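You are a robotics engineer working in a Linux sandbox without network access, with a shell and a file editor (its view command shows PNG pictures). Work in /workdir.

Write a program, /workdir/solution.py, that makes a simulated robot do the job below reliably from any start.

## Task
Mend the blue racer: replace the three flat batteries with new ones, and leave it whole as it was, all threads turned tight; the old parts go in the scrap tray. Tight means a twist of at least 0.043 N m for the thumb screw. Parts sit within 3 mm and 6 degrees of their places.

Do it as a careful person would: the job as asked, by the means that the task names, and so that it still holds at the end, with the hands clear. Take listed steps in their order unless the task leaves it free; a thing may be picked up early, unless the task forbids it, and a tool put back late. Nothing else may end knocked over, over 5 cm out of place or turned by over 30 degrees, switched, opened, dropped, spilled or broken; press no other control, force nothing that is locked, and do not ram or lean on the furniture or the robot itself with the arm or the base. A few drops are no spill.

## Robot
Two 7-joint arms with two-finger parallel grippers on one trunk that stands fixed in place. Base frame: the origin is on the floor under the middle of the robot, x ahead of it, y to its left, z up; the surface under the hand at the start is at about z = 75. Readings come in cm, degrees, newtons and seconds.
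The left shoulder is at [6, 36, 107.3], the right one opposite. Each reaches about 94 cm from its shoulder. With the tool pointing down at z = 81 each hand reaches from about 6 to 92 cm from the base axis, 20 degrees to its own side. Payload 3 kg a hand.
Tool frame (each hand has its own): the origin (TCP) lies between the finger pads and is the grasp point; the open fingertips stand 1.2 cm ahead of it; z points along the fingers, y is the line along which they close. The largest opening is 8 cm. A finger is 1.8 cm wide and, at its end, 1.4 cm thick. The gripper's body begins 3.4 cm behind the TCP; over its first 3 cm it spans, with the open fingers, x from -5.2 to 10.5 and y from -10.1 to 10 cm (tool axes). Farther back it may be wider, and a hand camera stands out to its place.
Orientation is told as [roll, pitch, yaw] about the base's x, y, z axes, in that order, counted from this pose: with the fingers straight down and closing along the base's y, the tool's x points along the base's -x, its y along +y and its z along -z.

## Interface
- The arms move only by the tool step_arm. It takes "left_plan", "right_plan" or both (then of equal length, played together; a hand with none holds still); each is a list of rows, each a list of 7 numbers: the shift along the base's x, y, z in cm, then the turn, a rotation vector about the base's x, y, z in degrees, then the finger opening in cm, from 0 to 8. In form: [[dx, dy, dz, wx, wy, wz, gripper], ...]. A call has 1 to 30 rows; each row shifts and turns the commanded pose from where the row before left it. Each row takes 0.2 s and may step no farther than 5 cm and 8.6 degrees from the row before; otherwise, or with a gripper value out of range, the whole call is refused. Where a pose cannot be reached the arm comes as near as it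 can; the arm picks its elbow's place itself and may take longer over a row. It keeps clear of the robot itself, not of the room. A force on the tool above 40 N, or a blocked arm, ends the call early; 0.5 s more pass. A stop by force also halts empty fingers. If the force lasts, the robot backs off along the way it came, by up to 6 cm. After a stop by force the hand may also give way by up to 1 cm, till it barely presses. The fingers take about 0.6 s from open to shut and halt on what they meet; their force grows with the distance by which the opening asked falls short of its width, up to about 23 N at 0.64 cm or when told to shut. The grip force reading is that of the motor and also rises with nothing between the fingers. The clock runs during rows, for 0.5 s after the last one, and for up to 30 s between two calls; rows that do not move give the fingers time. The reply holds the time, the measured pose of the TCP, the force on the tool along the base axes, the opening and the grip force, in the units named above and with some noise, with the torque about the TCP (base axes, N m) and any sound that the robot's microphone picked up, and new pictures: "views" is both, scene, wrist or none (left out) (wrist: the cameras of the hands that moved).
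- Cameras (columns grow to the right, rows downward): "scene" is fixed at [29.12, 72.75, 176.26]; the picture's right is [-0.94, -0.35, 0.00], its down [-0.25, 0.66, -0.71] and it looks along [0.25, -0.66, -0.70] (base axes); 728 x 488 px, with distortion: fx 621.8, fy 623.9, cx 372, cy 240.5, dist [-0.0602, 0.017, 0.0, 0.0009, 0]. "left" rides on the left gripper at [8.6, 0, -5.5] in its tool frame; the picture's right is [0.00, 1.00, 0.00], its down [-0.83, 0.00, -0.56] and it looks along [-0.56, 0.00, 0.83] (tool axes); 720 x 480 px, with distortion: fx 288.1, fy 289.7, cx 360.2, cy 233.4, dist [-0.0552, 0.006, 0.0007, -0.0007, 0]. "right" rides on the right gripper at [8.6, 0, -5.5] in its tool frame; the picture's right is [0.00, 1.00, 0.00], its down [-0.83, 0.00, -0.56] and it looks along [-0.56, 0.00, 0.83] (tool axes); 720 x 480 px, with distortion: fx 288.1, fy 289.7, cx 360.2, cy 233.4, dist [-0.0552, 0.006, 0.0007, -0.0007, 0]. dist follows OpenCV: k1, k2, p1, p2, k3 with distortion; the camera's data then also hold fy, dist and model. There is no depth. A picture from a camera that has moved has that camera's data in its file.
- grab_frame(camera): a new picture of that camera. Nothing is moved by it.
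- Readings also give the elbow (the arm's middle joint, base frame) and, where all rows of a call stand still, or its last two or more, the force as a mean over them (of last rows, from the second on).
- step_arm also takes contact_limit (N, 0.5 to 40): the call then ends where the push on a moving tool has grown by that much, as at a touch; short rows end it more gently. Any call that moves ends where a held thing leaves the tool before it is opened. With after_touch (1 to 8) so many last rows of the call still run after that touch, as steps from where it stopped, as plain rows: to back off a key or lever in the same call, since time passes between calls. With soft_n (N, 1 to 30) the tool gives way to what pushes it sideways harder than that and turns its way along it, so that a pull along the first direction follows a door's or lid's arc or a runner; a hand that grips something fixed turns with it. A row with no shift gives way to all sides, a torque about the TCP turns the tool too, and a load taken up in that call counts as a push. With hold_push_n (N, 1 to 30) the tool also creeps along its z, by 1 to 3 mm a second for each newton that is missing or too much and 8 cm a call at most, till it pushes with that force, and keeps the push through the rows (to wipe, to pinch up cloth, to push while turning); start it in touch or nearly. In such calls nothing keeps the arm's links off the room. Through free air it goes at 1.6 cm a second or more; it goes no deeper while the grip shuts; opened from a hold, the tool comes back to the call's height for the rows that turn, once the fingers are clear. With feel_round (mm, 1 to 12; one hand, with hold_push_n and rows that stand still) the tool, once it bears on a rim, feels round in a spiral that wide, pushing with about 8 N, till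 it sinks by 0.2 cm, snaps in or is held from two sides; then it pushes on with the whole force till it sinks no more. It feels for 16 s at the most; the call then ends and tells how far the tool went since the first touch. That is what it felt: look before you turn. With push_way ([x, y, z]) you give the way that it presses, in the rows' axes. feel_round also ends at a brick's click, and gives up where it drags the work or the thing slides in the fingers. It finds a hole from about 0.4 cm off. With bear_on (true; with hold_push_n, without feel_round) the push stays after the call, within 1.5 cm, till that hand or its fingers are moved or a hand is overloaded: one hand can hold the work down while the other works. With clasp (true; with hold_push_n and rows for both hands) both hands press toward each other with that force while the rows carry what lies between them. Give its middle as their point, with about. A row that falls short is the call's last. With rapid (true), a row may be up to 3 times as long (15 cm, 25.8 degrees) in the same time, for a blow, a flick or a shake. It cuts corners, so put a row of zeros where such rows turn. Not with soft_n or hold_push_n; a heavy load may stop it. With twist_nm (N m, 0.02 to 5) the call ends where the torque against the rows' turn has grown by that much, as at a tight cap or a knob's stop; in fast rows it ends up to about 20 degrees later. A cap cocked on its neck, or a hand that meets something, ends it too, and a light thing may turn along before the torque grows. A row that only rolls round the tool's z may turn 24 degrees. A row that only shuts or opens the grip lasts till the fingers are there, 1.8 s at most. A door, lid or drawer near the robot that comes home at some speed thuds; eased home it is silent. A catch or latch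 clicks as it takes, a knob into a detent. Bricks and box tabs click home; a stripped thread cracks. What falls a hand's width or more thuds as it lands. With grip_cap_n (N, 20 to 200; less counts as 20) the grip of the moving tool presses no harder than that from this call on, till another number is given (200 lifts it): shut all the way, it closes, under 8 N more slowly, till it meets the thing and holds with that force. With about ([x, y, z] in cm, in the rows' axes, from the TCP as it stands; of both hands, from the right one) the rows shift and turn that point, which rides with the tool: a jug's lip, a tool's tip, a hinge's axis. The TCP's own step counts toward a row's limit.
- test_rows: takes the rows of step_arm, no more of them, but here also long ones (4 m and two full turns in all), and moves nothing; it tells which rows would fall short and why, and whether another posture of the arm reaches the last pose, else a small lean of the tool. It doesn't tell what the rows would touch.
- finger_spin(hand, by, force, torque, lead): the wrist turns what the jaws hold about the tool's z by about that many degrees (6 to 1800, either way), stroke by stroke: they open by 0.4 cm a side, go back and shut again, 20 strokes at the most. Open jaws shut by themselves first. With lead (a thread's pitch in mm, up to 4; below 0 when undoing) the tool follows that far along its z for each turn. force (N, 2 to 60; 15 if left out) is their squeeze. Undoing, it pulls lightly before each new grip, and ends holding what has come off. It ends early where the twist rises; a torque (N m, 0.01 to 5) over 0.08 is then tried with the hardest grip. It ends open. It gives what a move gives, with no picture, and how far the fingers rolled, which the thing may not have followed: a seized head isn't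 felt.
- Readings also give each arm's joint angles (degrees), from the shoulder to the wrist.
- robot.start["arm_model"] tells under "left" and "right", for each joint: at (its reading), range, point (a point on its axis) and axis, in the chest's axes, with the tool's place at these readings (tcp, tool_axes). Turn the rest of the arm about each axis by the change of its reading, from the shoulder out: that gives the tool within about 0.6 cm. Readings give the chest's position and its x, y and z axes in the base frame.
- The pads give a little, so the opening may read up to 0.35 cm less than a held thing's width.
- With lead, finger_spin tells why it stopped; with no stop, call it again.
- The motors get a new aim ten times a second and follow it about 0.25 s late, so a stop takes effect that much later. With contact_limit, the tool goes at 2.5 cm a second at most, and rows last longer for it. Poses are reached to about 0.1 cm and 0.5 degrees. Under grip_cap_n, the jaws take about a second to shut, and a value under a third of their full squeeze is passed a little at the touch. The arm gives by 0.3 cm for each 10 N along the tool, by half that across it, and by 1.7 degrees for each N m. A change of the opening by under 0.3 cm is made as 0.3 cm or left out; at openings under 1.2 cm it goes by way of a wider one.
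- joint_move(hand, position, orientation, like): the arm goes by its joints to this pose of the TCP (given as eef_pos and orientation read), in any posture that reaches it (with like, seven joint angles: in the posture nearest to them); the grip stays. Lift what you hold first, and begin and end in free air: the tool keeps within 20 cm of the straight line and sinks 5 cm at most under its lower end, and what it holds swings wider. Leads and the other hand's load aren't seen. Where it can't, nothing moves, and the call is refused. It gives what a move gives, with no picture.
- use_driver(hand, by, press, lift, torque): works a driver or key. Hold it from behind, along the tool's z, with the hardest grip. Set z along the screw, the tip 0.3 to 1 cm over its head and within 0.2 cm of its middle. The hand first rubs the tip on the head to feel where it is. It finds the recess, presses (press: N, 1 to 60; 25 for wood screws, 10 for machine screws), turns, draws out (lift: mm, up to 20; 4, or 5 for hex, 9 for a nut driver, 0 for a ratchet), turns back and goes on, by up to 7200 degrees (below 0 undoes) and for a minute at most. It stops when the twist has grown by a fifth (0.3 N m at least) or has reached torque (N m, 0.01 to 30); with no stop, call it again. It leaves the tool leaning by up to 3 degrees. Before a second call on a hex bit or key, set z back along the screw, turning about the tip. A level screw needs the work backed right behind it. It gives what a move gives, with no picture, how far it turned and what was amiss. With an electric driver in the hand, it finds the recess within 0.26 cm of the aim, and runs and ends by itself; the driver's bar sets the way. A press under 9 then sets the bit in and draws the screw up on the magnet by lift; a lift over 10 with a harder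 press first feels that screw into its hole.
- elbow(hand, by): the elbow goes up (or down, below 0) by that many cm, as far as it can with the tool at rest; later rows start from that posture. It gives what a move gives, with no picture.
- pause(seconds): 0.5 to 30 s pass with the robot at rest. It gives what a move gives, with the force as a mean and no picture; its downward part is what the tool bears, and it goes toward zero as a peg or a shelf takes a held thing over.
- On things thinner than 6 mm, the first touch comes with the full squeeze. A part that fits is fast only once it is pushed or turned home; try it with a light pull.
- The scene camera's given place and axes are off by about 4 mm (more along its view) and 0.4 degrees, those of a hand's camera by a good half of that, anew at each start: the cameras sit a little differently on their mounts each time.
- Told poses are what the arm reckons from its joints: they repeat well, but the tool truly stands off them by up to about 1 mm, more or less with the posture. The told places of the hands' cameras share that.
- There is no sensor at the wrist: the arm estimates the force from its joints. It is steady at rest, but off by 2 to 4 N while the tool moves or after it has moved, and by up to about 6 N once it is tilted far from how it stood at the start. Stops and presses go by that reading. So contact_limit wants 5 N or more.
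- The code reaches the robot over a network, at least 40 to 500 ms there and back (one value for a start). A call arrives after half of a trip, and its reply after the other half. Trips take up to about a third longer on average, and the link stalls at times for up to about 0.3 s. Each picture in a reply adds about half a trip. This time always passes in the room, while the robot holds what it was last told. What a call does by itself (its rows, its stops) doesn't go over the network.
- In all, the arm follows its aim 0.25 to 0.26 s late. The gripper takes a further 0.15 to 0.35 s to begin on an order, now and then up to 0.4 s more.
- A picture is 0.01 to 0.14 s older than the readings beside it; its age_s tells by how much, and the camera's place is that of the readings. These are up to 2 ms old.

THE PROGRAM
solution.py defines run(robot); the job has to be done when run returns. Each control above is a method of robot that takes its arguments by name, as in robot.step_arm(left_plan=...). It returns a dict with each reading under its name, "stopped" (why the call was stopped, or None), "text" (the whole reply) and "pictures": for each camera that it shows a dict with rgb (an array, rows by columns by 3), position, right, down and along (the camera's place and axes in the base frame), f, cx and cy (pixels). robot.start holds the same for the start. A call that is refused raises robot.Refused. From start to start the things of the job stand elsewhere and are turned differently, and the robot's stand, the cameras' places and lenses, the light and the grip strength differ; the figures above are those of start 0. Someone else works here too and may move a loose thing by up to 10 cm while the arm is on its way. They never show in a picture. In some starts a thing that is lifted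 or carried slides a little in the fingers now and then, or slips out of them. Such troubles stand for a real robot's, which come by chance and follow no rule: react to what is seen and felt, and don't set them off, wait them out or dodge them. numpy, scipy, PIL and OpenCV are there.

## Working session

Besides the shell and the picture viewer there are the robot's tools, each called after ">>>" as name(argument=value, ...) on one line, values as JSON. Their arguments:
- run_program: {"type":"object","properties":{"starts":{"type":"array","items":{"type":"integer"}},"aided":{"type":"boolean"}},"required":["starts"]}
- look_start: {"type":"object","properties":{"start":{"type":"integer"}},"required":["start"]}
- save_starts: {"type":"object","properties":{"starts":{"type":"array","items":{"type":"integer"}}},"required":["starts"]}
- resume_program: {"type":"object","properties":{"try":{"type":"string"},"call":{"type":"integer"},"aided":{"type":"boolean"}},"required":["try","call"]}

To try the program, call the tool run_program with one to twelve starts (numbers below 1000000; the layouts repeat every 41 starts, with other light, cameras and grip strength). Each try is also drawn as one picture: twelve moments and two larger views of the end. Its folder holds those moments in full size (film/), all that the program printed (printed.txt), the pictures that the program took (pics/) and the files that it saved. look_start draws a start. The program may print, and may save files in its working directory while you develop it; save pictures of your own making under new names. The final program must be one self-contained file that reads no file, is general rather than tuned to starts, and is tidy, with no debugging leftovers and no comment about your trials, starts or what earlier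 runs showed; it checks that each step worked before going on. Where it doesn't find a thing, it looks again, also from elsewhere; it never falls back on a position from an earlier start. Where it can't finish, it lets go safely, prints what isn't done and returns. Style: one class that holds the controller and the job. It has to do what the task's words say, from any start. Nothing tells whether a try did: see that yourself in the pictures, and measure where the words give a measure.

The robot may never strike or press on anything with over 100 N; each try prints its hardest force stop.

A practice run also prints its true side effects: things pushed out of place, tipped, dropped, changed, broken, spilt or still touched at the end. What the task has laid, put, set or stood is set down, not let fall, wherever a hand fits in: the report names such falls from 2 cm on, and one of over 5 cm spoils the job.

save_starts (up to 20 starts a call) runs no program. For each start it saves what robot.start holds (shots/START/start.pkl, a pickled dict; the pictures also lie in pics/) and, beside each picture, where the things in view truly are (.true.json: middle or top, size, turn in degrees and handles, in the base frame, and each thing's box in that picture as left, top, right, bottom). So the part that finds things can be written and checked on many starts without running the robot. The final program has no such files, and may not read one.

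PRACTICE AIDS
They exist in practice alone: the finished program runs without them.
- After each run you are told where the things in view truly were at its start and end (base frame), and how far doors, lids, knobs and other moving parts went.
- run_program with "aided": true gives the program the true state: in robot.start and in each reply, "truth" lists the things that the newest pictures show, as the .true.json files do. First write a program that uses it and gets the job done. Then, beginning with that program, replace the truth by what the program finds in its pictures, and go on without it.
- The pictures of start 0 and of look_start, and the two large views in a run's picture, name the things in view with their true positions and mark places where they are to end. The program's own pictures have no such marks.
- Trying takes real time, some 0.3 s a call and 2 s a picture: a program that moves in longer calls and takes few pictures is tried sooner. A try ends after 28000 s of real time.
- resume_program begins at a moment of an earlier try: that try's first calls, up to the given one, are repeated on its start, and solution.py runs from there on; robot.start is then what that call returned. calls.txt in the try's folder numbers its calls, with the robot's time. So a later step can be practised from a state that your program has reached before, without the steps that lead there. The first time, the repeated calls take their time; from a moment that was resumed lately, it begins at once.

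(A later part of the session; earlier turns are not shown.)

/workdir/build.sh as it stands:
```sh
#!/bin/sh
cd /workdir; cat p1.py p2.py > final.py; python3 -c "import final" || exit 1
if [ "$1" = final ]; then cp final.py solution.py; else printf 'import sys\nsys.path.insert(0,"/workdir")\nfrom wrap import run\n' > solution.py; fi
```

>>> run_program(starts=[205,206,207,208,209,210,211,212,213,214,215,216])

```text
start 205: the program ran to its end; ended at 3187 s after 1248 calls; force stops 0; side effects: none; picture: runs/049_start205/film.png
truly, at the start (base frame, cm): fresh battery middle [64.3, -24.7, 77.7], turned -90.0 degrees; fresh battery middle [64.3, -28.5, 77.7], turned -90.0 degrees; fresh battery middle [64.3, -32.3, 77.7], turned -90.0 degrees; cell cover middle [73.3, -8.9, 83.6], turned -90.0 degrees; thumb screw middle [73.3, -13.9, 83.5], turned -90.0 degrees; rally scrap top [65.5, 12.7, 76.8], turned -90.0 degrees; scrap tray middle [65.5, 12.7, 77.9], turned -90.0 degrees; blue racer middle [73.3, -8.2, 80.5], turned -90.0 degrees; battery job board middle [70.5, -8.0, 78.6], turned -90.0 degrees
truly, at the end (base frame, cm): fresh battery middle [64.3, -24.7, 77.7], turned -90.0 degrees; fresh battery middle [64.3, -28.5, 77.7], turned -90.0 degrees; fresh battery middle [64.3, -32.3, 77.7], turned -90.0 degrees; cell cover middle [73.3, -17.7, 83.6], turned -90.0 degrees; thumb screw middle [62.0, -18.6, 77.7], turned -89.0 degrees; flat battery middle [73.3, -5.6, 83.0], turned -90.0 degrees; flat battery middle [73.3, -8.1, 83.0], turned 90.0 degrees; flat battery middle [73.3, -10.6, 83.0], turned -89.0 degrees; rally scrap top [65.5, 12.7, 76.8], turned -90.0 degrees
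truly, parts that move: test button slides from 0 (shut) to 3 (open) mm: -0 at the start, -0 to -0 on the way, -0 at the end; tester spring slides from 0 (shut) to 3 (open) mm: -0 at the start, -0 to -0 on the way, -0 at the end; tester needle turns from 0 (shut) to 85 (open) degrees: 0 at the start, 0 to 0 on the way, 0 at the end; green box lid turns from 0 (shut) to 115 (open) degrees: -0 at the start, -0 to -0 on the way, -0 at the end; charger switch slides from 0 (shut) to 14 (open) mm: 0 at the start, 0 to 0 on the way, 0 at the end
the cover left the fingers
the cover is not where it was
Stopped: the cover is nowhere to be seen. Not done: take the cover off, scrap flat battery 1, scrap flat battery 2, scrap flat battery 3, read the bay's marks, fit new battery 1, fit new battery 2, fit new battery 3, put the cover back, put the thumb screw back, tighten the thumb screw.

start 206: the program ran to its end; ended at 980 s after 494 calls; force stops 0; side effects: none; picture: runs/049_start206/film.png
truly, at the start (base frame, cm): fresh battery middle [69.3, -14.7, 77.7], turned -90.0 degrees; fresh battery middle [69.3, -18.5, 77.7], turned -90.0 degrees; fresh battery middle [69.3, -22.3, 77.7], turned -90.0 degrees; cell cover middle [78.3, 1.1, 83.6], turned -90.0 degrees; thumb screw middle [78.3, -3.9, 83.5], turned -90.0 degrees; rally scrap top [70.5, 22.7, 76.8], turned -90.0 degrees; scrap tray middle [70.5, 22.7, 77.9], turned -90.0 degrees; blue racer middle [78.3, 1.8, 80.5], turned -90.0 degrees; battery job board middle [75.5, 2.0, 78.6], turned -90.0 degrees
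truly, at the end (base frame, cm): cell cover middle [78.3, 1.1, 83.6], turned -90.0 degrees; thumb screw middle [78.3, -3.9, 83.5], turned -43.0 degrees; flat battery middle [72.1, 22.7, 77.5], turned -1.0 degrees; flat battery middle [68.0, 22.7, 77.5], turned 180.0 degrees; flat battery middle [70.1, 22.8, 77.5], turned 0.0 degrees; rally scrap top [70.6, 22.7, 76.8], turned -90.0 degrees
truly, parts that move: test button slides from 0 (shut) to 3 (open) mm: -0 at the start, -0 to -0 on the way, -0 at the end; tester spring slides from 0 (shut) to 3 (open) mm: -0 at the start, -0 to -0 on the way, -0 at the end; tester needle turns from 0 (shut) to 85 (open) degrees: 0 at the start, 0 to 0 on the way, 0 at the end; charger switch slides from 0 (shut) to 14 (open) mm: 0 at the start, 0 to 0 on the way, 0 at the end; green box lid turns from 0 (shut) to 115 (open) degrees: -0 at the start, -0 to -0 on the way, -0 at the end
the screw does not stand in its stand
The racer is mended.

start 207: the program ran to its end; ended at 1051 s after 499 calls; force stops 0; side effects: none; picture: runs/049_start207/film.png
truly, at the start (base frame, cm): fresh battery middle [59.3, -24.7, 77.7], turned -90.0 degrees; fresh battery middle [59.3, -28.5, 77.7], turned -90.0 degrees; fresh battery middle [59.3, -32.3, 77.7], turned -90.0 degrees; cell cover middle [68.3, -8.9, 83.6], turned -90.0 degrees; thumb screw middle [68.3, -13.9, 83.5], turned -90.0 degrees; rally scrap top [60.5, 12.7, 76.8], turned -90.0 degrees
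truly, at the end (base frame, cm): cell cover middle [68.3, -9.1, 83.6], turned -91.0 degrees; thumb screw middle [68.2, -14.0, 83.5], turned -52.0 degrees; flat battery middle [60.2, 12.5, 77.5], turned -178.0 degrees; flat battery middle [61.8, 12.5, 77.5], turned -180.0 degrees; flat battery middle [58.1, 12.6, 77.5], turned -178.0 degrees; rally scrap top [60.5, 12.5, 76.8], turned -90.0 degrees
truly, parts that move: test button slides from 0 (shut) to 3 (open) mm: -0 at the start, -0 to -0 on the way, -0 at the end; tester spring slides from 0 (shut) to 3 (open) mm: -0 at the start, -0 to -0 on the way, -0 at the end; tester needle turns from 0 (shut) to 85 (open) degrees: 0 at the start, 0 to 0 on the way, 0 at the end; charger switch slides from 0 (shut) to 14 (open) mm: 0 at the start, 0 to 0 on the way, 0 at the end; green box lid turns from 0 (shut) to 115 (open) degrees: -0 at the start, -0 to -0 on the way, -0 at the end
The racer is mended.

start 208: the program ran to its end; ended at 1121 s after 510 calls; force stops 0; side effects: none; picture: runs/049_start208/film.png
truly, at the start (base frame, cm): fresh battery middle [64.3, -19.7, 77.7], turned -90.0 degrees; fresh battery middle [64.3, -23.5, 77.7], turned -90.0 degrees; fresh battery middle [64.3, -27.3, 77.7], turned -90.0 degrees; cell cover middle [73.3, -3.9, 83.6], turned -90.0 degrees; thumb screw middle [73.3, -8.9, 83.5], turned -90.0 degrees; rally scrap top [65.5, 17.7, 76.8], turned -90.0 degrees; scrap tray middle [65.5, 17.7, 77.9], turned -90.0 degrees; blue racer middle [73.3, -3.2, 80.5], turned -90.0 degrees
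truly, at the end (base frame, cm): cell cover middle [73.3, -4.0, 83.6], turned -90.0 degrees; thumb screw middle [73.3, -8.9, 83.5], turned -51.0 degrees; flat battery middle [67.0, 17.7, 77.5], turned 180.0 degrees; flat battery middle [64.5, 17.8, 77.5], turned 1.0 degrees; flat battery middle [62.9, 17.7, 77.5], turned 0.0 degrees; rally scrap top [65.5, 17.7, 76.8], turned -90.0 degrees
truly, parts that move: test button slides from 0 (shut) to 3 (open) mm: -0 at the start, -0 to -0 on the way, -0 at the end; tester spring slides from 0 (shut) to 3 (open) mm: -0 at the start, -0 to -0 on the way, -0 at the end; tester needle turns from 0 (shut) to 85 (open) degrees: 0 at the start, 0 to 0 on the way, 0 at the end; charger switch slides from 0 (shut) to 14 (open) mm: 0 at the start, 0 to 0 on the way, 0 at the end; green box lid turns from 0 (shut) to 115 (open) degrees: -0 at the start, -0 to -0 on the way, -0 at the end
The racer is mended.

start 209: the program ran to its end; ended at 990 s after 519 calls; force stops 0; side effects: none; picture: runs/049_start209/film.png
truly, at the start (base frame, cm): fresh battery middle [59.3, -4.7, 77.7], turned -90.0 degrees; fresh battery middle [59.3, -8.5, 77.7], turned -90.0 degrees; fresh battery middle [59.3, -12.3, 77.7], turned -90.0 degrees; cell cover middle [68.3, 11.1, 83.6], turned -90.0 degrees; thumb screw middle [68.3, 6.1, 83.5], turned -90.0 degrees; rally scrap top [60.5, 32.7, 76.8], turned -90.0 degrees; scrap tray middle [60.5, 32.7, 77.9], turned -90.0 degrees; blue racer middle [68.3, 11.8, 80.5], turned -90.0 degrees; blue racer leaflet middle [90.6, -11.4, 88.3], turned -94.0 degrees; battery job board middle [65.5, 12.0, 78.6], turned -90.0 degrees
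truly, at the end (base frame, cm): cell cover middle [68.3, 11.1, 83.6], turned -90.0 degrees; thumb screw middle [68.2, 6.1, 83.5], turned -45.0 degrees; flat battery middle [61.3, 32.7, 77.5], turned 1.0 degrees; scrap tray middle [60.5, 32.7, 77.9], turned -90.0 degrees
truly, parts that move: test button slides from 0 (shut) to 3 (open) mm: -0 at the start, -0 to -0 on the way, -0 at the end; tester spring slides from 0 (shut) to 3 (open) mm: -0 at the start, -0 to -0 on the way, -0 at the end; tester needle turns from 0 (shut) to 85 (open) degrees: 0 at the start, 0 to 0 on the way, 0 at the end; charger switch slides from 0 (shut) to 14 (open) mm: 0 at the start, 0 to 0 on the way, 0 at the end
the screw does not stand in its stand
The racer is mended.

start 210: the program ran to its end; ended at 1061 s after 511 calls; force stops 0; side effects: none; picture: runs/049_start210/film.png
truly, at the start (base frame, cm): fresh battery middle [59.3, -19.7, 77.7], turned -90.0 degrees; fresh battery middle [59.3, -23.5, 77.7], turned -90.0 degrees; fresh battery middle [59.3, -27.3, 77.7], turned -90.0 degrees; cell cover middle [68.3, -3.9, 83.6], turned -90.0 degrees; thumb screw middle [68.3, -8.9, 83.5], turned -90.0 degrees; rally scrap top [60.5, 17.7, 76.8], turned -90.0 degrees; scrap tray middle [60.5, 17.7, 77.9], turned -90.0 degrees; blue racer middle [68.3, -3.2, 80.5], turned -90.0 degrees; blue racer leaflet middle [93.0, -20.0, 88.3], turned -90.0 degrees; battery job board middle [65.5, -3.0, 78.6], turned -90.0 degrees
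truly, at the end (base frame, cm): cell cover middle [68.3, -3.9, 83.6], turned -90.0 degrees; thumb screw middle [68.2, -8.9, 83.5], turned -16.0 degrees; flat battery middle [61.2, 17.8, 77.5], turned -179.0 degrees; flat battery middle [59.8, 17.7, 77.5], turned -179.0 degrees; flat battery middle [57.6, 17.9, 77.5], turned 1.0 degrees; rally scrap top [60.5, 17.7, 76.8], turned -90.0 degrees; scrap tray middle [60.5, 17.7, 77.9], turned -90.0 degrees
truly, parts that move: test button slides from 0 (shut) to 3 (open) mm: -0 at the start, -0 to -0 on the way, -0 at the end; tester spring slides from 0 (shut) to 3 (open) mm: -0 at the start, -0 to -0 on the way, -0 at the end; tester needle turns from 0 (shut) to 85 (open) degrees: 0 at the start, 0 to 0 on the way, 0 at the end; green box lid turns from 0 (shut) to 115 (open) degrees: -0 at the start, -0 to -0 on the way, -0 at the end; charger switch slides from 0 (shut) to 14 (open) mm: 0 at the start, 0 to 0 on the way, 0 at the end
the screw does not stand in its stand
The racer is mended.

start 211: the program ran to its end; ended at 918 s after 501 calls; force stops 0; side effects: none; picture: runs/049_start211/film.png
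truly, at the start (base frame, cm): fresh battery middle [54.3, -19.7, 77.7], turned -90.0 degrees; fresh battery middle [54.3, -23.5, 77.7], turned -90.0 degrees; fresh battery middle [54.3, -27.3, 77.7], turned -90.0 degrees; cell cover middle [63.3, -3.9, 83.6], turned -90.0 degrees; thumb screw middle [63.3, -8.9, 83.5], turned -90.0 degrees; rally scrap top [55.5, 17.7, 76.8], turned -90.0 degrees; scrap tray middle [55.5, 17.7, 77.9], turned -90.0 degrees; blue racer middle [63.3, -3.2, 80.5], turned -90.0 degrees; battery job board middle [60.5, -3.0, 78.6], turned -90.0 degrees; screwdriver middle [79.2, 21.3, 75.8], turned -70.0 degrees; test button middle [85.0, 7.0, 77.0], slid to -0.0 (shut 0.0, open 0.3)
truly, at the end (base frame, cm): cell cover middle [63.3, -4.0, 83.6], turned -90.0 degrees; thumb screw middle [63.2, -8.9, 83.5], turned -101.0 degrees; flat battery middle [58.1, 17.9, 77.5], turned 0.0 degrees; flat battery middle [54.7, 17.9, 77.5], turned 180.0 degrees; flat battery middle [52.8, 17.8, 77.5], turned 1.0 degrees; rally scrap top [55.5, 17.8, 76.8], turned -90.0 degrees; scrap tray middle [55.5, 17.8, 77.9], turned -90.0 degrees; duster middle [79.0, 43.0, 75.3], its own corners [[70.4, 49.5, 75.1], [70.4, 48.9, 75.3], [70.8, 49.0, 75.4], [71.2, 49.4, 75.6]], 27% lying open
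truly, parts that move: test button slides from 0 (shut) to 3 (open) mm: -0 at the start, -0 to -0 on the way, -0 at the end; tester spring slides from 0 (shut) to 3 (open) mm: -0 at the start, -0 to -0 on the way, -0 at the end; tester needle turns from 0 (shut) to 85 (open) degrees: 0 at the start, 0 to 0 on the way, 0 at the end; charger switch slides from 0 (shut) to 14 (open) mm: 0 at the start, 0 to 0 on the way, 0 at the end
The racer is mended.

start 212: the program ran to its end; ended at 951 s after 508 calls; force stops 0; side effects: none; picture: runs/049_start212/film.png
truly, at the start (base frame, cm): fresh battery middle [54.3, -14.7, 77.7], turned -90.0 degrees; fresh battery middle [54.3, -18.5, 77.7], turned -90.0 degrees; fresh battery middle [54.3, -22.3, 77.7], turned -90.0 degrees; cell cover middle [63.3, 1.1, 83.6], turned -90.0 degrees; thumb screw middle [63.3, -3.9, 83.5], turned -90.0 degrees; rally scrap top [55.5, 22.7, 76.8], turned -90.0 degrees; scrap tray middle [55.5, 22.7, 77.9], turned -90.0 degrees; screwdriver middle [79.2, 26.3, 75.8], turned -70.0 degrees; blue racer middle [63.3, 1.8, 80.5], turned -90.0 degrees; battery job board middle [60.5, 2.0, 78.6], turned -90.0 degrees; test button middle [85.0, 12.0, 77.0], slid to -0.0 (shut 0.0, open 0.3); blue racer leaflet middle [86.0, -20.7, 88.3], turned -89.0 degrees; duster middle [79.0, 48.0, 75.3], its own corners [[70.4, 54.5, 75.1], [70.4, 53.9, 75.3], [70.8, 54.0, 75.4], [71.2, 54.3, 75.6]], 27% lying open; battery tester middle [89.0, 12.0, 76.5], turned -90.0 degrees; charger switch middle [95.0, 29.4, 77.9], slid to 0.0 (shut 0.0, open 1.4)
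truly, at the end (base frame, cm): cell cover middle [63.3, 1.0, 83.6], turned -90.0 degrees; thumb screw middle [63.3, -4.0, 83.5], turned -70.0 degrees; flat battery middle [56.4, 22.7, 77.5], turned 0.0 degrees; flat battery middle [54.8, 22.7, 77.5], turned -180.0 degrees; flat battery middle [53.0, 22.6, 77.5], turned 1.0 degrees; rally scrap top [55.6, 22.7, 76.8], turned -90.0 degrees; scrap tray middle [55.6, 22.7, 77.9], turned -90.0 degrees; duster middle [79.0, 48.0, 75.3], its own corners [[70.4, 54.5, 75.1], [70.4, 53.9, 75.3], [70.8, 54.0, 75.4], [71.2, 54.3, 75.6]], 27% lying open
truly, parts that move: test button slides from 0 (shut) to 3 (open) mm: -0 at the start, -0 to -0 on the way, -0 at the end; charger switch slides from 0 (shut) to 14 (open) mm: 0 at the start, 0 to 0 on the way, 0 at the end; tester spring slides from 0 (shut) to 3 (open) mm: -0 at the start, -0 to -0 on the way, -0 at the end; tester needle turns from 0 (shut) to 85 (open) degrees: 0 at the start, 0 to 0 on the way, 0 at the end; green box lid turns from 0 (shut) to 115 (open) degrees: -0 at the start, -0 to -0 on the way, -0 at the end
The racer is mended.

start 213: the program ran to its end; ended at 1078 s after 554 calls; force stops 0; side effects: none; picture: runs/049_start213/film.png
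truly, at the start (base frame, cm): fresh battery middle [64.3, -9.7, 77.7], turned -90.0 degrees; fresh battery middle [64.3, -13.5, 77.7], turned -90.0 degrees; fresh battery middle [64.3, -17.3, 77.7], turned -90.0 degrees; cell cover middle [73.3, 6.1, 83.6], turned -90.0 degrees; thumb screw middle [73.3, 1.1, 83.5], turned -90.0 degrees; rally scrap top [65.5, 27.7, 76.8], turned -90.0 degrees; scrap tray middle [65.5, 27.7, 77.9], turned -90.0 degrees; blue racer middle [73.3, 6.8, 80.5], turned -90.0 degrees; battery job board middle [70.5, 7.0, 78.6], turned -90.0 degrees; screwdriver middle [89.2, 31.3, 75.8], turned -70.0 degrees
truly, at the end (base frame, cm): cell cover middle [73.3, 6.1, 83.6], turned -91.0 degrees; thumb screw middle [73.2, 1.1, 83.5], turned -46.0 degrees; flat battery middle [67.0, 27.7, 77.5], turned 180.0 degrees; scrap tray middle [65.5, 27.7, 77.9], turned -90.0 degrees
truly, parts that move: test button slides from 0 (shut) to 3 (open) mm: -0 at the start, -0 to -0 on the way, -0 at the end; tester spring slides from 0 (shut) to 3 (open) mm: -0 at the start, -0 to -0 on the way, -0 at the end; tester needle turns from 0 (shut) to 85 (open) degrees: 0 at the start, 0 to 0 on the way, 0 at the end; charger switch slides from 0 (shut) to 14 (open) mm: 0 at the start, 0 to 0 on the way, 0 at the end; green box lid turns from 0 (shut) to 115 (open) degrees: -0 at the start, -0 to -0 on the way, -0 at the end
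the cover is not where it was
The racer is mended.

start 214: the program ran to its end; ended at 955 s after 496 calls; force stops 0; side effects: none; picture: runs/049_start214/film.png
truly, at the start (base frame, cm): fresh battery middle [69.3, -19.7, 77.7], turned -90.0 degrees; fresh battery middle [69.3, -23.5, 77.7], turned -90.0 degrees; fresh battery middle [69.3, -27.3, 77.7], turned -90.0 degrees; cell cover middle [78.3, -3.9, 83.6], turned -90.0 degrees; thumb screw middle [78.3, -8.9, 83.5], turned -90.0 degrees; rally scrap top [70.5, 17.7, 76.8], turned -90.0 degrees; scrap tray middle [70.5, 17.7, 77.9], turned -90.0 degrees; blue racer middle [78.3, -3.2, 80.5], turned -90.0 degrees
truly, at the end (base frame, cm): fresh battery middle [78.4, -0.6, 83.0], turned -90.0 degrees; fresh battery middle [78.3, -5.6, 83.0], turned -90.0 degrees; cell cover middle [78.3, -4.0, 83.6], turned -91.0 degrees; thumb screw middle [78.3, -9.0, 83.5], turned -21.0 degrees; flat battery middle [68.2, 17.8, 77.5], turned 0.0 degrees; flat battery middle [71.3, 17.8, 77.5], turned 0.0 degrees; flat battery middle [69.7, 17.8, 77.5], turned -179.0 degrees; rally scrap top [70.6, 17.8, 76.8], turned -90.0 degrees
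truly, parts that move: test button slides from 0 (shut) to 3 (open) mm: -0 at the start, -0 to -0 on the way, -0 at the end; tester spring slides from 0 (shut) to 3 (open) mm: -0 at the start, -0 to -0 on the way, -0 at the end; tester needle turns from 0 (shut) to 85 (open) degrees: 0 at the start, 0 to 0 on the way, 0 at the end; charger switch slides from 0 (shut) to 14 (open) mm: 0 at the start, 0 to 0 on the way, 0 at the end; green box lid turns from 0 (shut) to 115 (open) degrees: -0 at the start, -0 to -0 on the way, -0 at the end
The racer is mended.

start 215: the program ran to its end; ended at 1159 s after 547 calls; force stops 0; side effects: none; picture: runs/049_start215/film.png
truly, at the start (base frame, cm): fresh battery middle [54.3, -4.7, 77.7], turned -90.0 degrees; fresh battery middle [54.3, -8.5, 77.7], turned -90.0 degrees; fresh battery middle [54.3, -12.3, 77.7], turned -90.0 degrees; cell cover middle [63.3, 11.1, 83.6], turned -90.0 degrees; thumb screw middle [63.3, 6.1, 83.5], turned -90.0 degrees; rally scrap top [50.1, 8.6, 76.8], turned -168.0 degrees; blue racer middle [63.3, 11.8, 80.5], turned -90.0 degrees; battery job board middle [60.5, 12.0, 78.6], turned -90.0 degrees; blue racer leaflet middle [86.3, -8.8, 88.3], turned -91.0 degrees; scrap tray middle [50.1, 8.6, 77.9], turned -168.0 degrees; screwdriver middle [79.2, 36.3, 75.8], turned -70.0 degrees; test button middle [85.0, 22.0, 77.0], slid to -0.0 (shut 0.0, open 0.3); tester spring middle [87.6, 24.5, 77.5], slid to -0.0 (shut 0.0, open 0.3); battery tester middle [89.0, 22.0, 76.5], turned -90.0 degrees; artificial plant middle [83.3, -51.6, 78.1], turned -129.0 degrees
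truly, at the end (base frame, cm): cell cover middle [63.4, 11.0, 83.6], turned -90.0 degrees; thumb screw middle [63.4, 6.0, 83.5], turned -71.0 degrees; flat battery middle [50.8, 6.0, 77.5], turned -72.0 degrees; flat battery middle [48.9, 11.2, 77.5], turned 105.0 degrees; flat battery middle [49.4, 8.5, 77.5], turned -34.0 degrees; rally scrap top [50.1, 8.3, 76.8], turned -166.0 degrees
truly, parts that move: test button slides from 0 (shut) to 3 (open) mm: -0 at the start, -0 to -0 on the way, -0 at the end; tester spring slides from 0 (shut) to 3 (open) mm: -0 at the start, -0 to -0 on the way, -0 at the end; tester needle turns from 0 (shut) to 85 (open) degrees: 0 at the start, 0 to 0 on the way, 0 at the end; charger switch slides from 0 (shut) to 14 (open) mm: 0 at the start, 0 to 0 on the way, 0 at the end; green box lid turns from 0 (shut) to 115 (open) degrees: -0 at the start, -0 to -0 on the way, -0 at the end
the screw does not stand in its stand
The racer is mended.

start 216: the program ran to its end; ended at 1179 s after 497 calls; force stops 0; side effects: none; picture: runs/049_start216/film.png
truly, at the start (base frame, cm): fresh battery middle [69.3, -4.7, 77.7], turned -90.0 degrees; fresh battery middle [69.3, -8.5, 77.7], turned -90.0 degrees; fresh battery middle [69.3, -12.3, 77.7], turned -90.0 degrees; cell cover middle [78.3, 11.1, 83.6], turned -90.0 degrees; thumb screw middle [78.3, 6.1, 83.5], turned -90.0 degrees; rally scrap top [70.5, 32.7, 76.8], turned -90.0 degrees; scrap tray middle [70.5, 32.7, 77.9], turned -90.0 degrees; blue racer middle [78.3, 11.8, 80.5], turned -90.0 degrees; battery job board middle [75.5, 12.0, 78.6], turned -90.0 degrees
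truly, at the end (base frame, cm): cell cover middle [78.3, 11.0, 83.6], turned -91.0 degrees; thumb screw middle [78.2, 6.0, 83.5], turned -49.0 degrees; flat battery middle [68.1, 32.7, 77.5], turned -1.0 degrees; flat battery middle [71.3, 32.7, 77.5], turned 0.0 degrees; flat battery middle [69.5, 32.7, 77.5], turned -1.0 degrees; rally scrap top [70.5, 32.7, 76.8], turned -90.0 degrees; scrap tray middle [70.5, 32.7, 77.9], turned -90.0 degrees
truly, parts that move: test button slides from 0 (shut) to 3 (open) mm: -0 at the start, -0 to -0 on the way, -0 at the end; tester spring slides from 0 (shut) to 3 (open) mm: -0 at the start, -0 to -0 on the way, -0 at the end; tester needle turns from 0 (shut) to 85 (open) degrees: 0 at the start, 0 to 0 on the way, 0 at the end; charger switch slides from 0 (shut) to 14 (open) mm: 0 at the start, 0 to 0 on the way, 0 at the end; green box lid turns from 0 (shut) to 115 (open) degrees: -0 at the start, -0 to -0 on the way, -0 at the end
the screw does not stand in its stand
The racer is mended.
```

View /workdir/runs/049_start205/film.png

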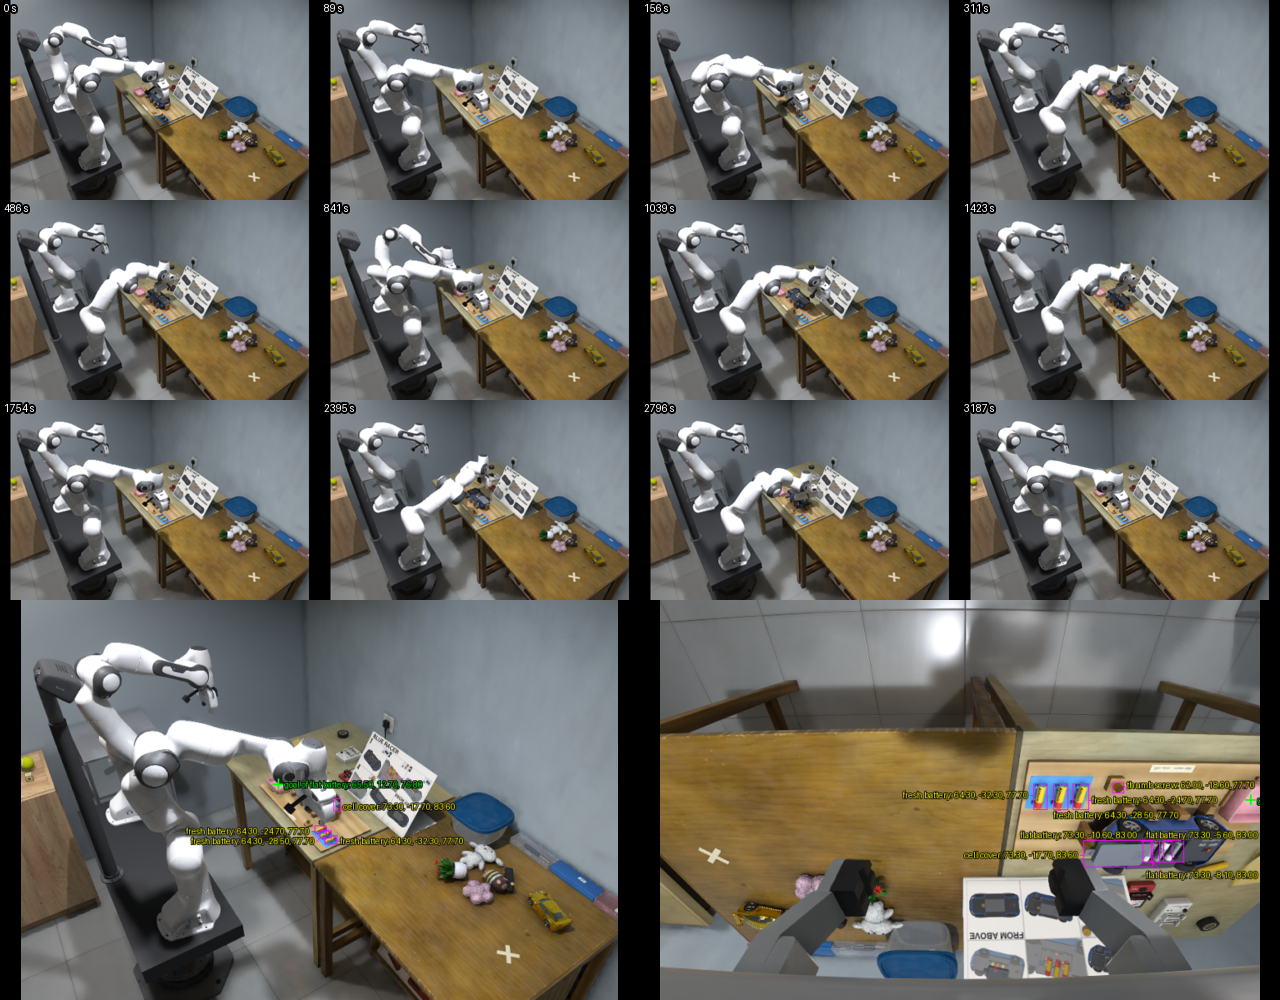

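```bash
cd /workdir && cp solution.py sol_049.py && grep -n "left the tool" runs/049_start205/calls.txt | cut -c1-200; sed -n 160,200p runs/049_start205/calls.txt | cut -c1-170; cat scen.py
```

```text
160 394.9 s step_arm
161 396.2 s step_arm
162 398.0 s step_arm
163 400.0 s step_arm
164 401.8 s step_arm
165 403.9 s step_arm
166 409.2 s step_arm
167 409.7 s grab_frame
168 413.2 s step_arm
169 413.6 s grab_frame
170 417.3 s step_arm
171 417.7 s grab_frame
172 421.3 s step_arm
173 421.8 s grab_frame
174 430.5 s step_arm
175 432.6 s step_arm
176 437.0 s step_arm
177 438.9 s step_arm
178 442.8 s step_arm
179 444.8 s step_arm
180 445.9 s step_arm
181 447.3 s step_arm
182 451.6 s step_arm
183 452.1 s grab_frame
184 455.8 s step_arm
185 456.2 s grab_frame
186 459.9 s step_arm
187 460.3 s grab_frame
188 463.8 s step_arm
189 464.3 s grab_frame
190 469.1 s step_arm
191 473.5 s step_arm
192 477.6 s step_arm
193 478.1 s grab_frame
194 481.7 s step_arm
195 482.1 s grab_frame
196 485.8 s step_arm
197 486.3 s grab_frame
198 489.9 s step_arm
199 490.3 s grab_frame
200 493.9 s step_arm
"""dev scenarios"""
import numpy as np
def quiet(job,f):
    job.no_faults=True
    try: job.persist(f)
    finally: job.no_faults=False
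def screw(F,P,job,CFG):
    for f in (job.survey,job.unscrew,job.stand_screw): quiet(job,f)
    for k in range(CFG.get('n',5)):
        job.step_no+=1;job.misses=[];goals=F.upright(F.THREAD,F.SCREW_LOOSE)
        try:
            job.take(job.screw,lambda:job.on_car(goals));job.insert(goals,[F.TAB_HOLE],F.ring(.1,.2),.22)
            job.insert(F.upright(F.STAND,F.SCREW_STOOD),[F.STAND_HOLE],F.ring(.12),.65);job.release(1.4);continue
        except RuntimeError as e: F.print(e);job.clear_hand()
        try: quiet(job,job.stand_screw);P.log('PRINT RECOVERED');print('R',end=' ')
        except LookupError as e: F.print('GAVE UP',e);job.clear_hand();return
def cover(F,P,job,CFG):
    for f in (job.survey,job.unscrew,job.stand_screw,job.remove_cover): quiet(job,f)
    for k in range(CFG.get('n',5)):
        job.step_no+=1;job.misses=[]
        try:
            job.take(job.cover,lambda:[job.car@F.COVER_SEAT],job.room_to_hold)
            job.travel(F.raised(job.aim_for([job.car@F.COVER_SEAT]).aim,2.6));job.lay(job.rests(job.cover));continue
        except RuntimeError as e: F.print(e);job.clear_hand()
        except LookupError as e: F.print('GAVE UP',e);job.clear_hand();return
        try: quiet(job,lambda:(job.take(job.cover,lambda:job.rests(job.cover),job.room_to_hold),job.lay(job.rests(job.cover))));P.log('PRINT RECOVERED');print('R',end=' ')
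        except LookupError as e: F.print('GAVE UP',e);job.clear_hand();return
def moved(F,P,job,CFG):
    for f in (job.survey,job.unscrew,job.stand_screw,job.remove_cover): quiet(job,f)
    J=list(F.JIG)
    for x,y,yaw in CFG['spots']:
        def take(): job.take(job.cover,lambda:[job.car@F.COVER_SEAT],job.room_to_hold)
        quiet(job,take);P.log('PRINT TAKEN');print('T',end=' ')
        F.JIG[:]=[b for b in J if b not in F.LEAFLET]
        job.lay([job.car@F.pose((x,y,F.BOARD+.5),yaw)],1.5);F.JIG[:]=J;job.cover.seen=False
    quiet(job,job.refit_cover);print('refitted')
```

```bash
cd /workdir && ./build.sh; cat faults.py; cat cases.py
```

```text
"""dev: drops held things at random places of their carries"""
import numpy as np,zlib
def install(P,job,CFG,stack):
    c=CFG['faults'];rng=np.random.default_rng([c.get('seed',0),zlib.crc32(str(P.start['left_eef_pos']).encode()+P.start['pictures']['left']['rgb'][:9].tobytes())])
    S=dict(held=None,left=None,step=None,n=0,done=set())
    def hook(name,kw):
        if name!='step_arm': return
        if getattr(job,'no_faults',0): S['held']=job.held;S['left']=None;return
        if 'unlatch' in stack(3): return
        if job.held is not S['held']:
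            S['held']=job.held;S['left']=None
            if job.held is not None:
                key=(id(job.held),job.step_no);p=c['p'].get(job.held.name.split()[-2 if job.held.rolls else -1],0)
                if key not in S['done'] and S['n']<c.get('most',99):
                    S['done'].add(key)
                    if rng.random()<p: S['left']=rng.uniform(*{'screw':(1.5,21),'cover':(2,32),'flat':(1.5,31),'new':(1.5,34)}[job.held.name.split()[-2 if job.held.rolls else -1]])
        k=job.hand+'_plan' if job.hand else None
        if S['left'] is None or k not in kw or 'unlatch' in stack(3): return
        rows=[list(r) for r in kw[k]]
        for i,r in enumerate(rows):
            S['left']-=np.linalg.norm(r[:3])
            if S['left']<0: break
        else: return
        S['left']=None;S['n']+=1;i=max(i-1,0);rows=rows[:i+4]
        for r in rows[i:]: r[6]=job.held.width+.7
        rows+=[[0]*6+[rows[-1][6]]]*max(i+4-len(rows),0)
        r=P.r.step_arm(**{k:rows});P.log('FAULT',job.held.name,r[job.hand+'_eef_pos'])
        return {k:[[0]*7]*4}
    P.hook=hook

OFF={'the thumb screw':(0,0,-.575),'the cover':(-.95,0,0),'a new battery':(.1,0,0)}
def cheat(F,fit,thing,vs,t):
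    best=None
    tl=(0,90,114,180) if 'screw' in thing.name else (0,15,-15,30,-30,48,-48)
    for yaw in range(0,360,15):
        for tilt in tl:
            T=F.pose(t['centre'],yaw,tilt)@F.pose(-np.array(OFF.get(thing.name,(0,0,0))))
            h=np.ptp(F.place(T,F.hull_of(thing))[:,2])
            if abs(h-np.ptp(t['foot_top_z']))>1.2: continue
            for parts in thing.looks:
                r=fit(vs,parts,T,[.1,.1,.1,0 if thing.rolls else 6,6,6])
                if best is None or r.match>best.match: best=r
    return best.frame
import pickle,glob,os,show,final as F,numpy as np,cv2,time
from types import SimpleNamespace as NS
KIND={k['name']:k for k in (F.SCREW,F.COVER,F.FLAT_CELL,F.NEW_CELL,F.TRAY)}
OFF={'the thumb screw':(0,0,-.575),'the cover':(-.95,0,0),'a new battery':(.1,0,0)}
def each(pat,name=''):
    for d in sorted(glob.glob(f'runs/{pat}')):
        if not os.path.exists(d+'/cases.pkl'): continue
        run=d[5:];views,fits=show.load(run)
        for i,c in enumerate(pickle.load(open(d+'/cases.pkl','rb'))):
            if name not in c['things'][c['k']][0]: continue
            def build(c=c):
                for v in views: v.__dict__.pop('log',None);v.__dict__.pop('rgb',None);v.shades={}
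                j=F.BatteryChange(NS(start={}));j.car=c['car'];j.hand='left'
                for n,fr,seen,seat in c['things']:
                    t=j.add(KIND[n],np.eye(4));t.frame=fr;t.seen=seen;t.seat=seat;j.things[-1]=t
                j.screw,j.cover,j.tray=j.things[0],j.things[1],j.things[-1];j.flat=j.things[2:5];j.new=j.things[5:8]
                for t,h in zip(j.things,[F.pose((*F.THREAD,F.SCREW_TIGHT)),F.COVER_SEAT,*[F.pose((x,0,-.1),90) for x in sorted(F.SLOTS)],*F.CLIPS]): t.home=j.car@h
                j.first_views=[show.ready(views[n]) for n in c['first']]
                return j,j.things[c['k']],[show.ready(views[n]) for n in c['views']]
            yield f'{run}:{i}',c,build,views,fits
def err(thing,c):
    if not c['truth']: return 99
    return min(np.linalg.norm(F.place(thing.frame,OFF.get(thing.name,(0,0,0)))-t['centre']) for t in c['truth'])
```

>>> run_program(starts=[205], aided=true)

```text
start 205: the program ran to its end; ended at 1129 s after 492 calls; force stops 0; side effects: none; picture: runs/050_start205/film.png
truly, at the start (base frame, cm): fresh battery middle [64.3, -24.7, 77.7], turned -90.0 degrees; fresh battery middle [64.3, -28.5, 77.7], turned -90.0 degrees; fresh battery middle [64.3, -32.3, 77.7], turned -90.0 degrees; cell cover middle [73.3, -8.9, 83.6], turned -90.0 degrees; thumb screw middle [73.3, -13.9, 83.5], turned -90.0 degrees; rally scrap top [65.5, 12.7, 76.8], turned -90.0 degrees; scrap tray middle [65.5, 12.7, 77.9], turned -90.0 degrees; blue racer middle [73.3, -8.2, 80.5], turned -90.0 degrees; battery job board middle [70.5, -8.0, 78.6], turned -90.0 degrees
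truly, at the end (base frame, cm): cell cover middle [73.4, -9.0, 83.6], turned -90.0 degrees; thumb screw middle [73.4, -13.9, 83.5], turned -18.0 degrees; flat battery middle [64.8, 12.7, 77.5], turned 0.0 degrees; flat battery middle [66.2, 12.8, 77.5], turned 0.0 degrees; flat battery middle [63.2, 12.6, 77.5], turned 177.0 degrees; rally scrap top [65.5, 12.7, 76.8], turned -91.0 degrees
truly, parts that move: test button slides from 0 (shut) to 3 (open) mm: -0 at the start, -0 to -0 on the way, -0 at the end; tester spring slides from 0 (shut) to 3 (open) mm: -0 at the start, -0 to -0 on the way, -0 at the end; tester needle turns from 0 (shut) to 85 (open) degrees: 0 at the start, 0 to 0 on the way, 0 at the end; green box lid turns from 0 (shut) to 115 (open) degrees: -0 at the start, -0 to -0 on the way, -0 at the end; charger switch slides from 0 (shut) to 14 (open) mm: 0 at the start, 0 to 0 on the way, 0 at the end
c490 The racer is mended.
t 1128.7 MB 244
```

```bash
cd /workdir && ls runs/049_start205/pics/*.png | sed -n 38,60p | xargs -n1 basename | tr '\n' ' '; python3 - <<'EOF'
import glob,cv2,numpy as np,os
fs=sorted(glob.glob('runs/049_start205/pics/*.png'),key=lambda f:int(os.path.basename(f).split('_')[0]))
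k=[i for i,f in enumerate(fs) if i>37][0:8]
ims=[cv2.resize(cv2.imread(fs[i]),(450,300)) for i in range(39,51)]
for im,i in zip(ims,range(39,51)): cv2.putText(im,os.path.basename(fs[i]),(3,14),0,.5,(0,255,255))
cv2.imwrite('v/a.png',np.vstack([np.hstack(ims[i:i+4]) for i in (0,4,8)]))
EOF
```

```text
1024_left.png 1028_left.png 102_right.png 1030_left.png 1032_left.png 1034_left.png 1040_right.png 1042_right.png 1044_right.png 1046_right.png 104_right.png 1052_right.png 1054_right.png 1056_right.png 1058_right.png 1065_left.png 1067_left.png 1069_left.png 1071_left.png 1077_right.png 1079_right.png 1081_right.png 1083_right.png 
```

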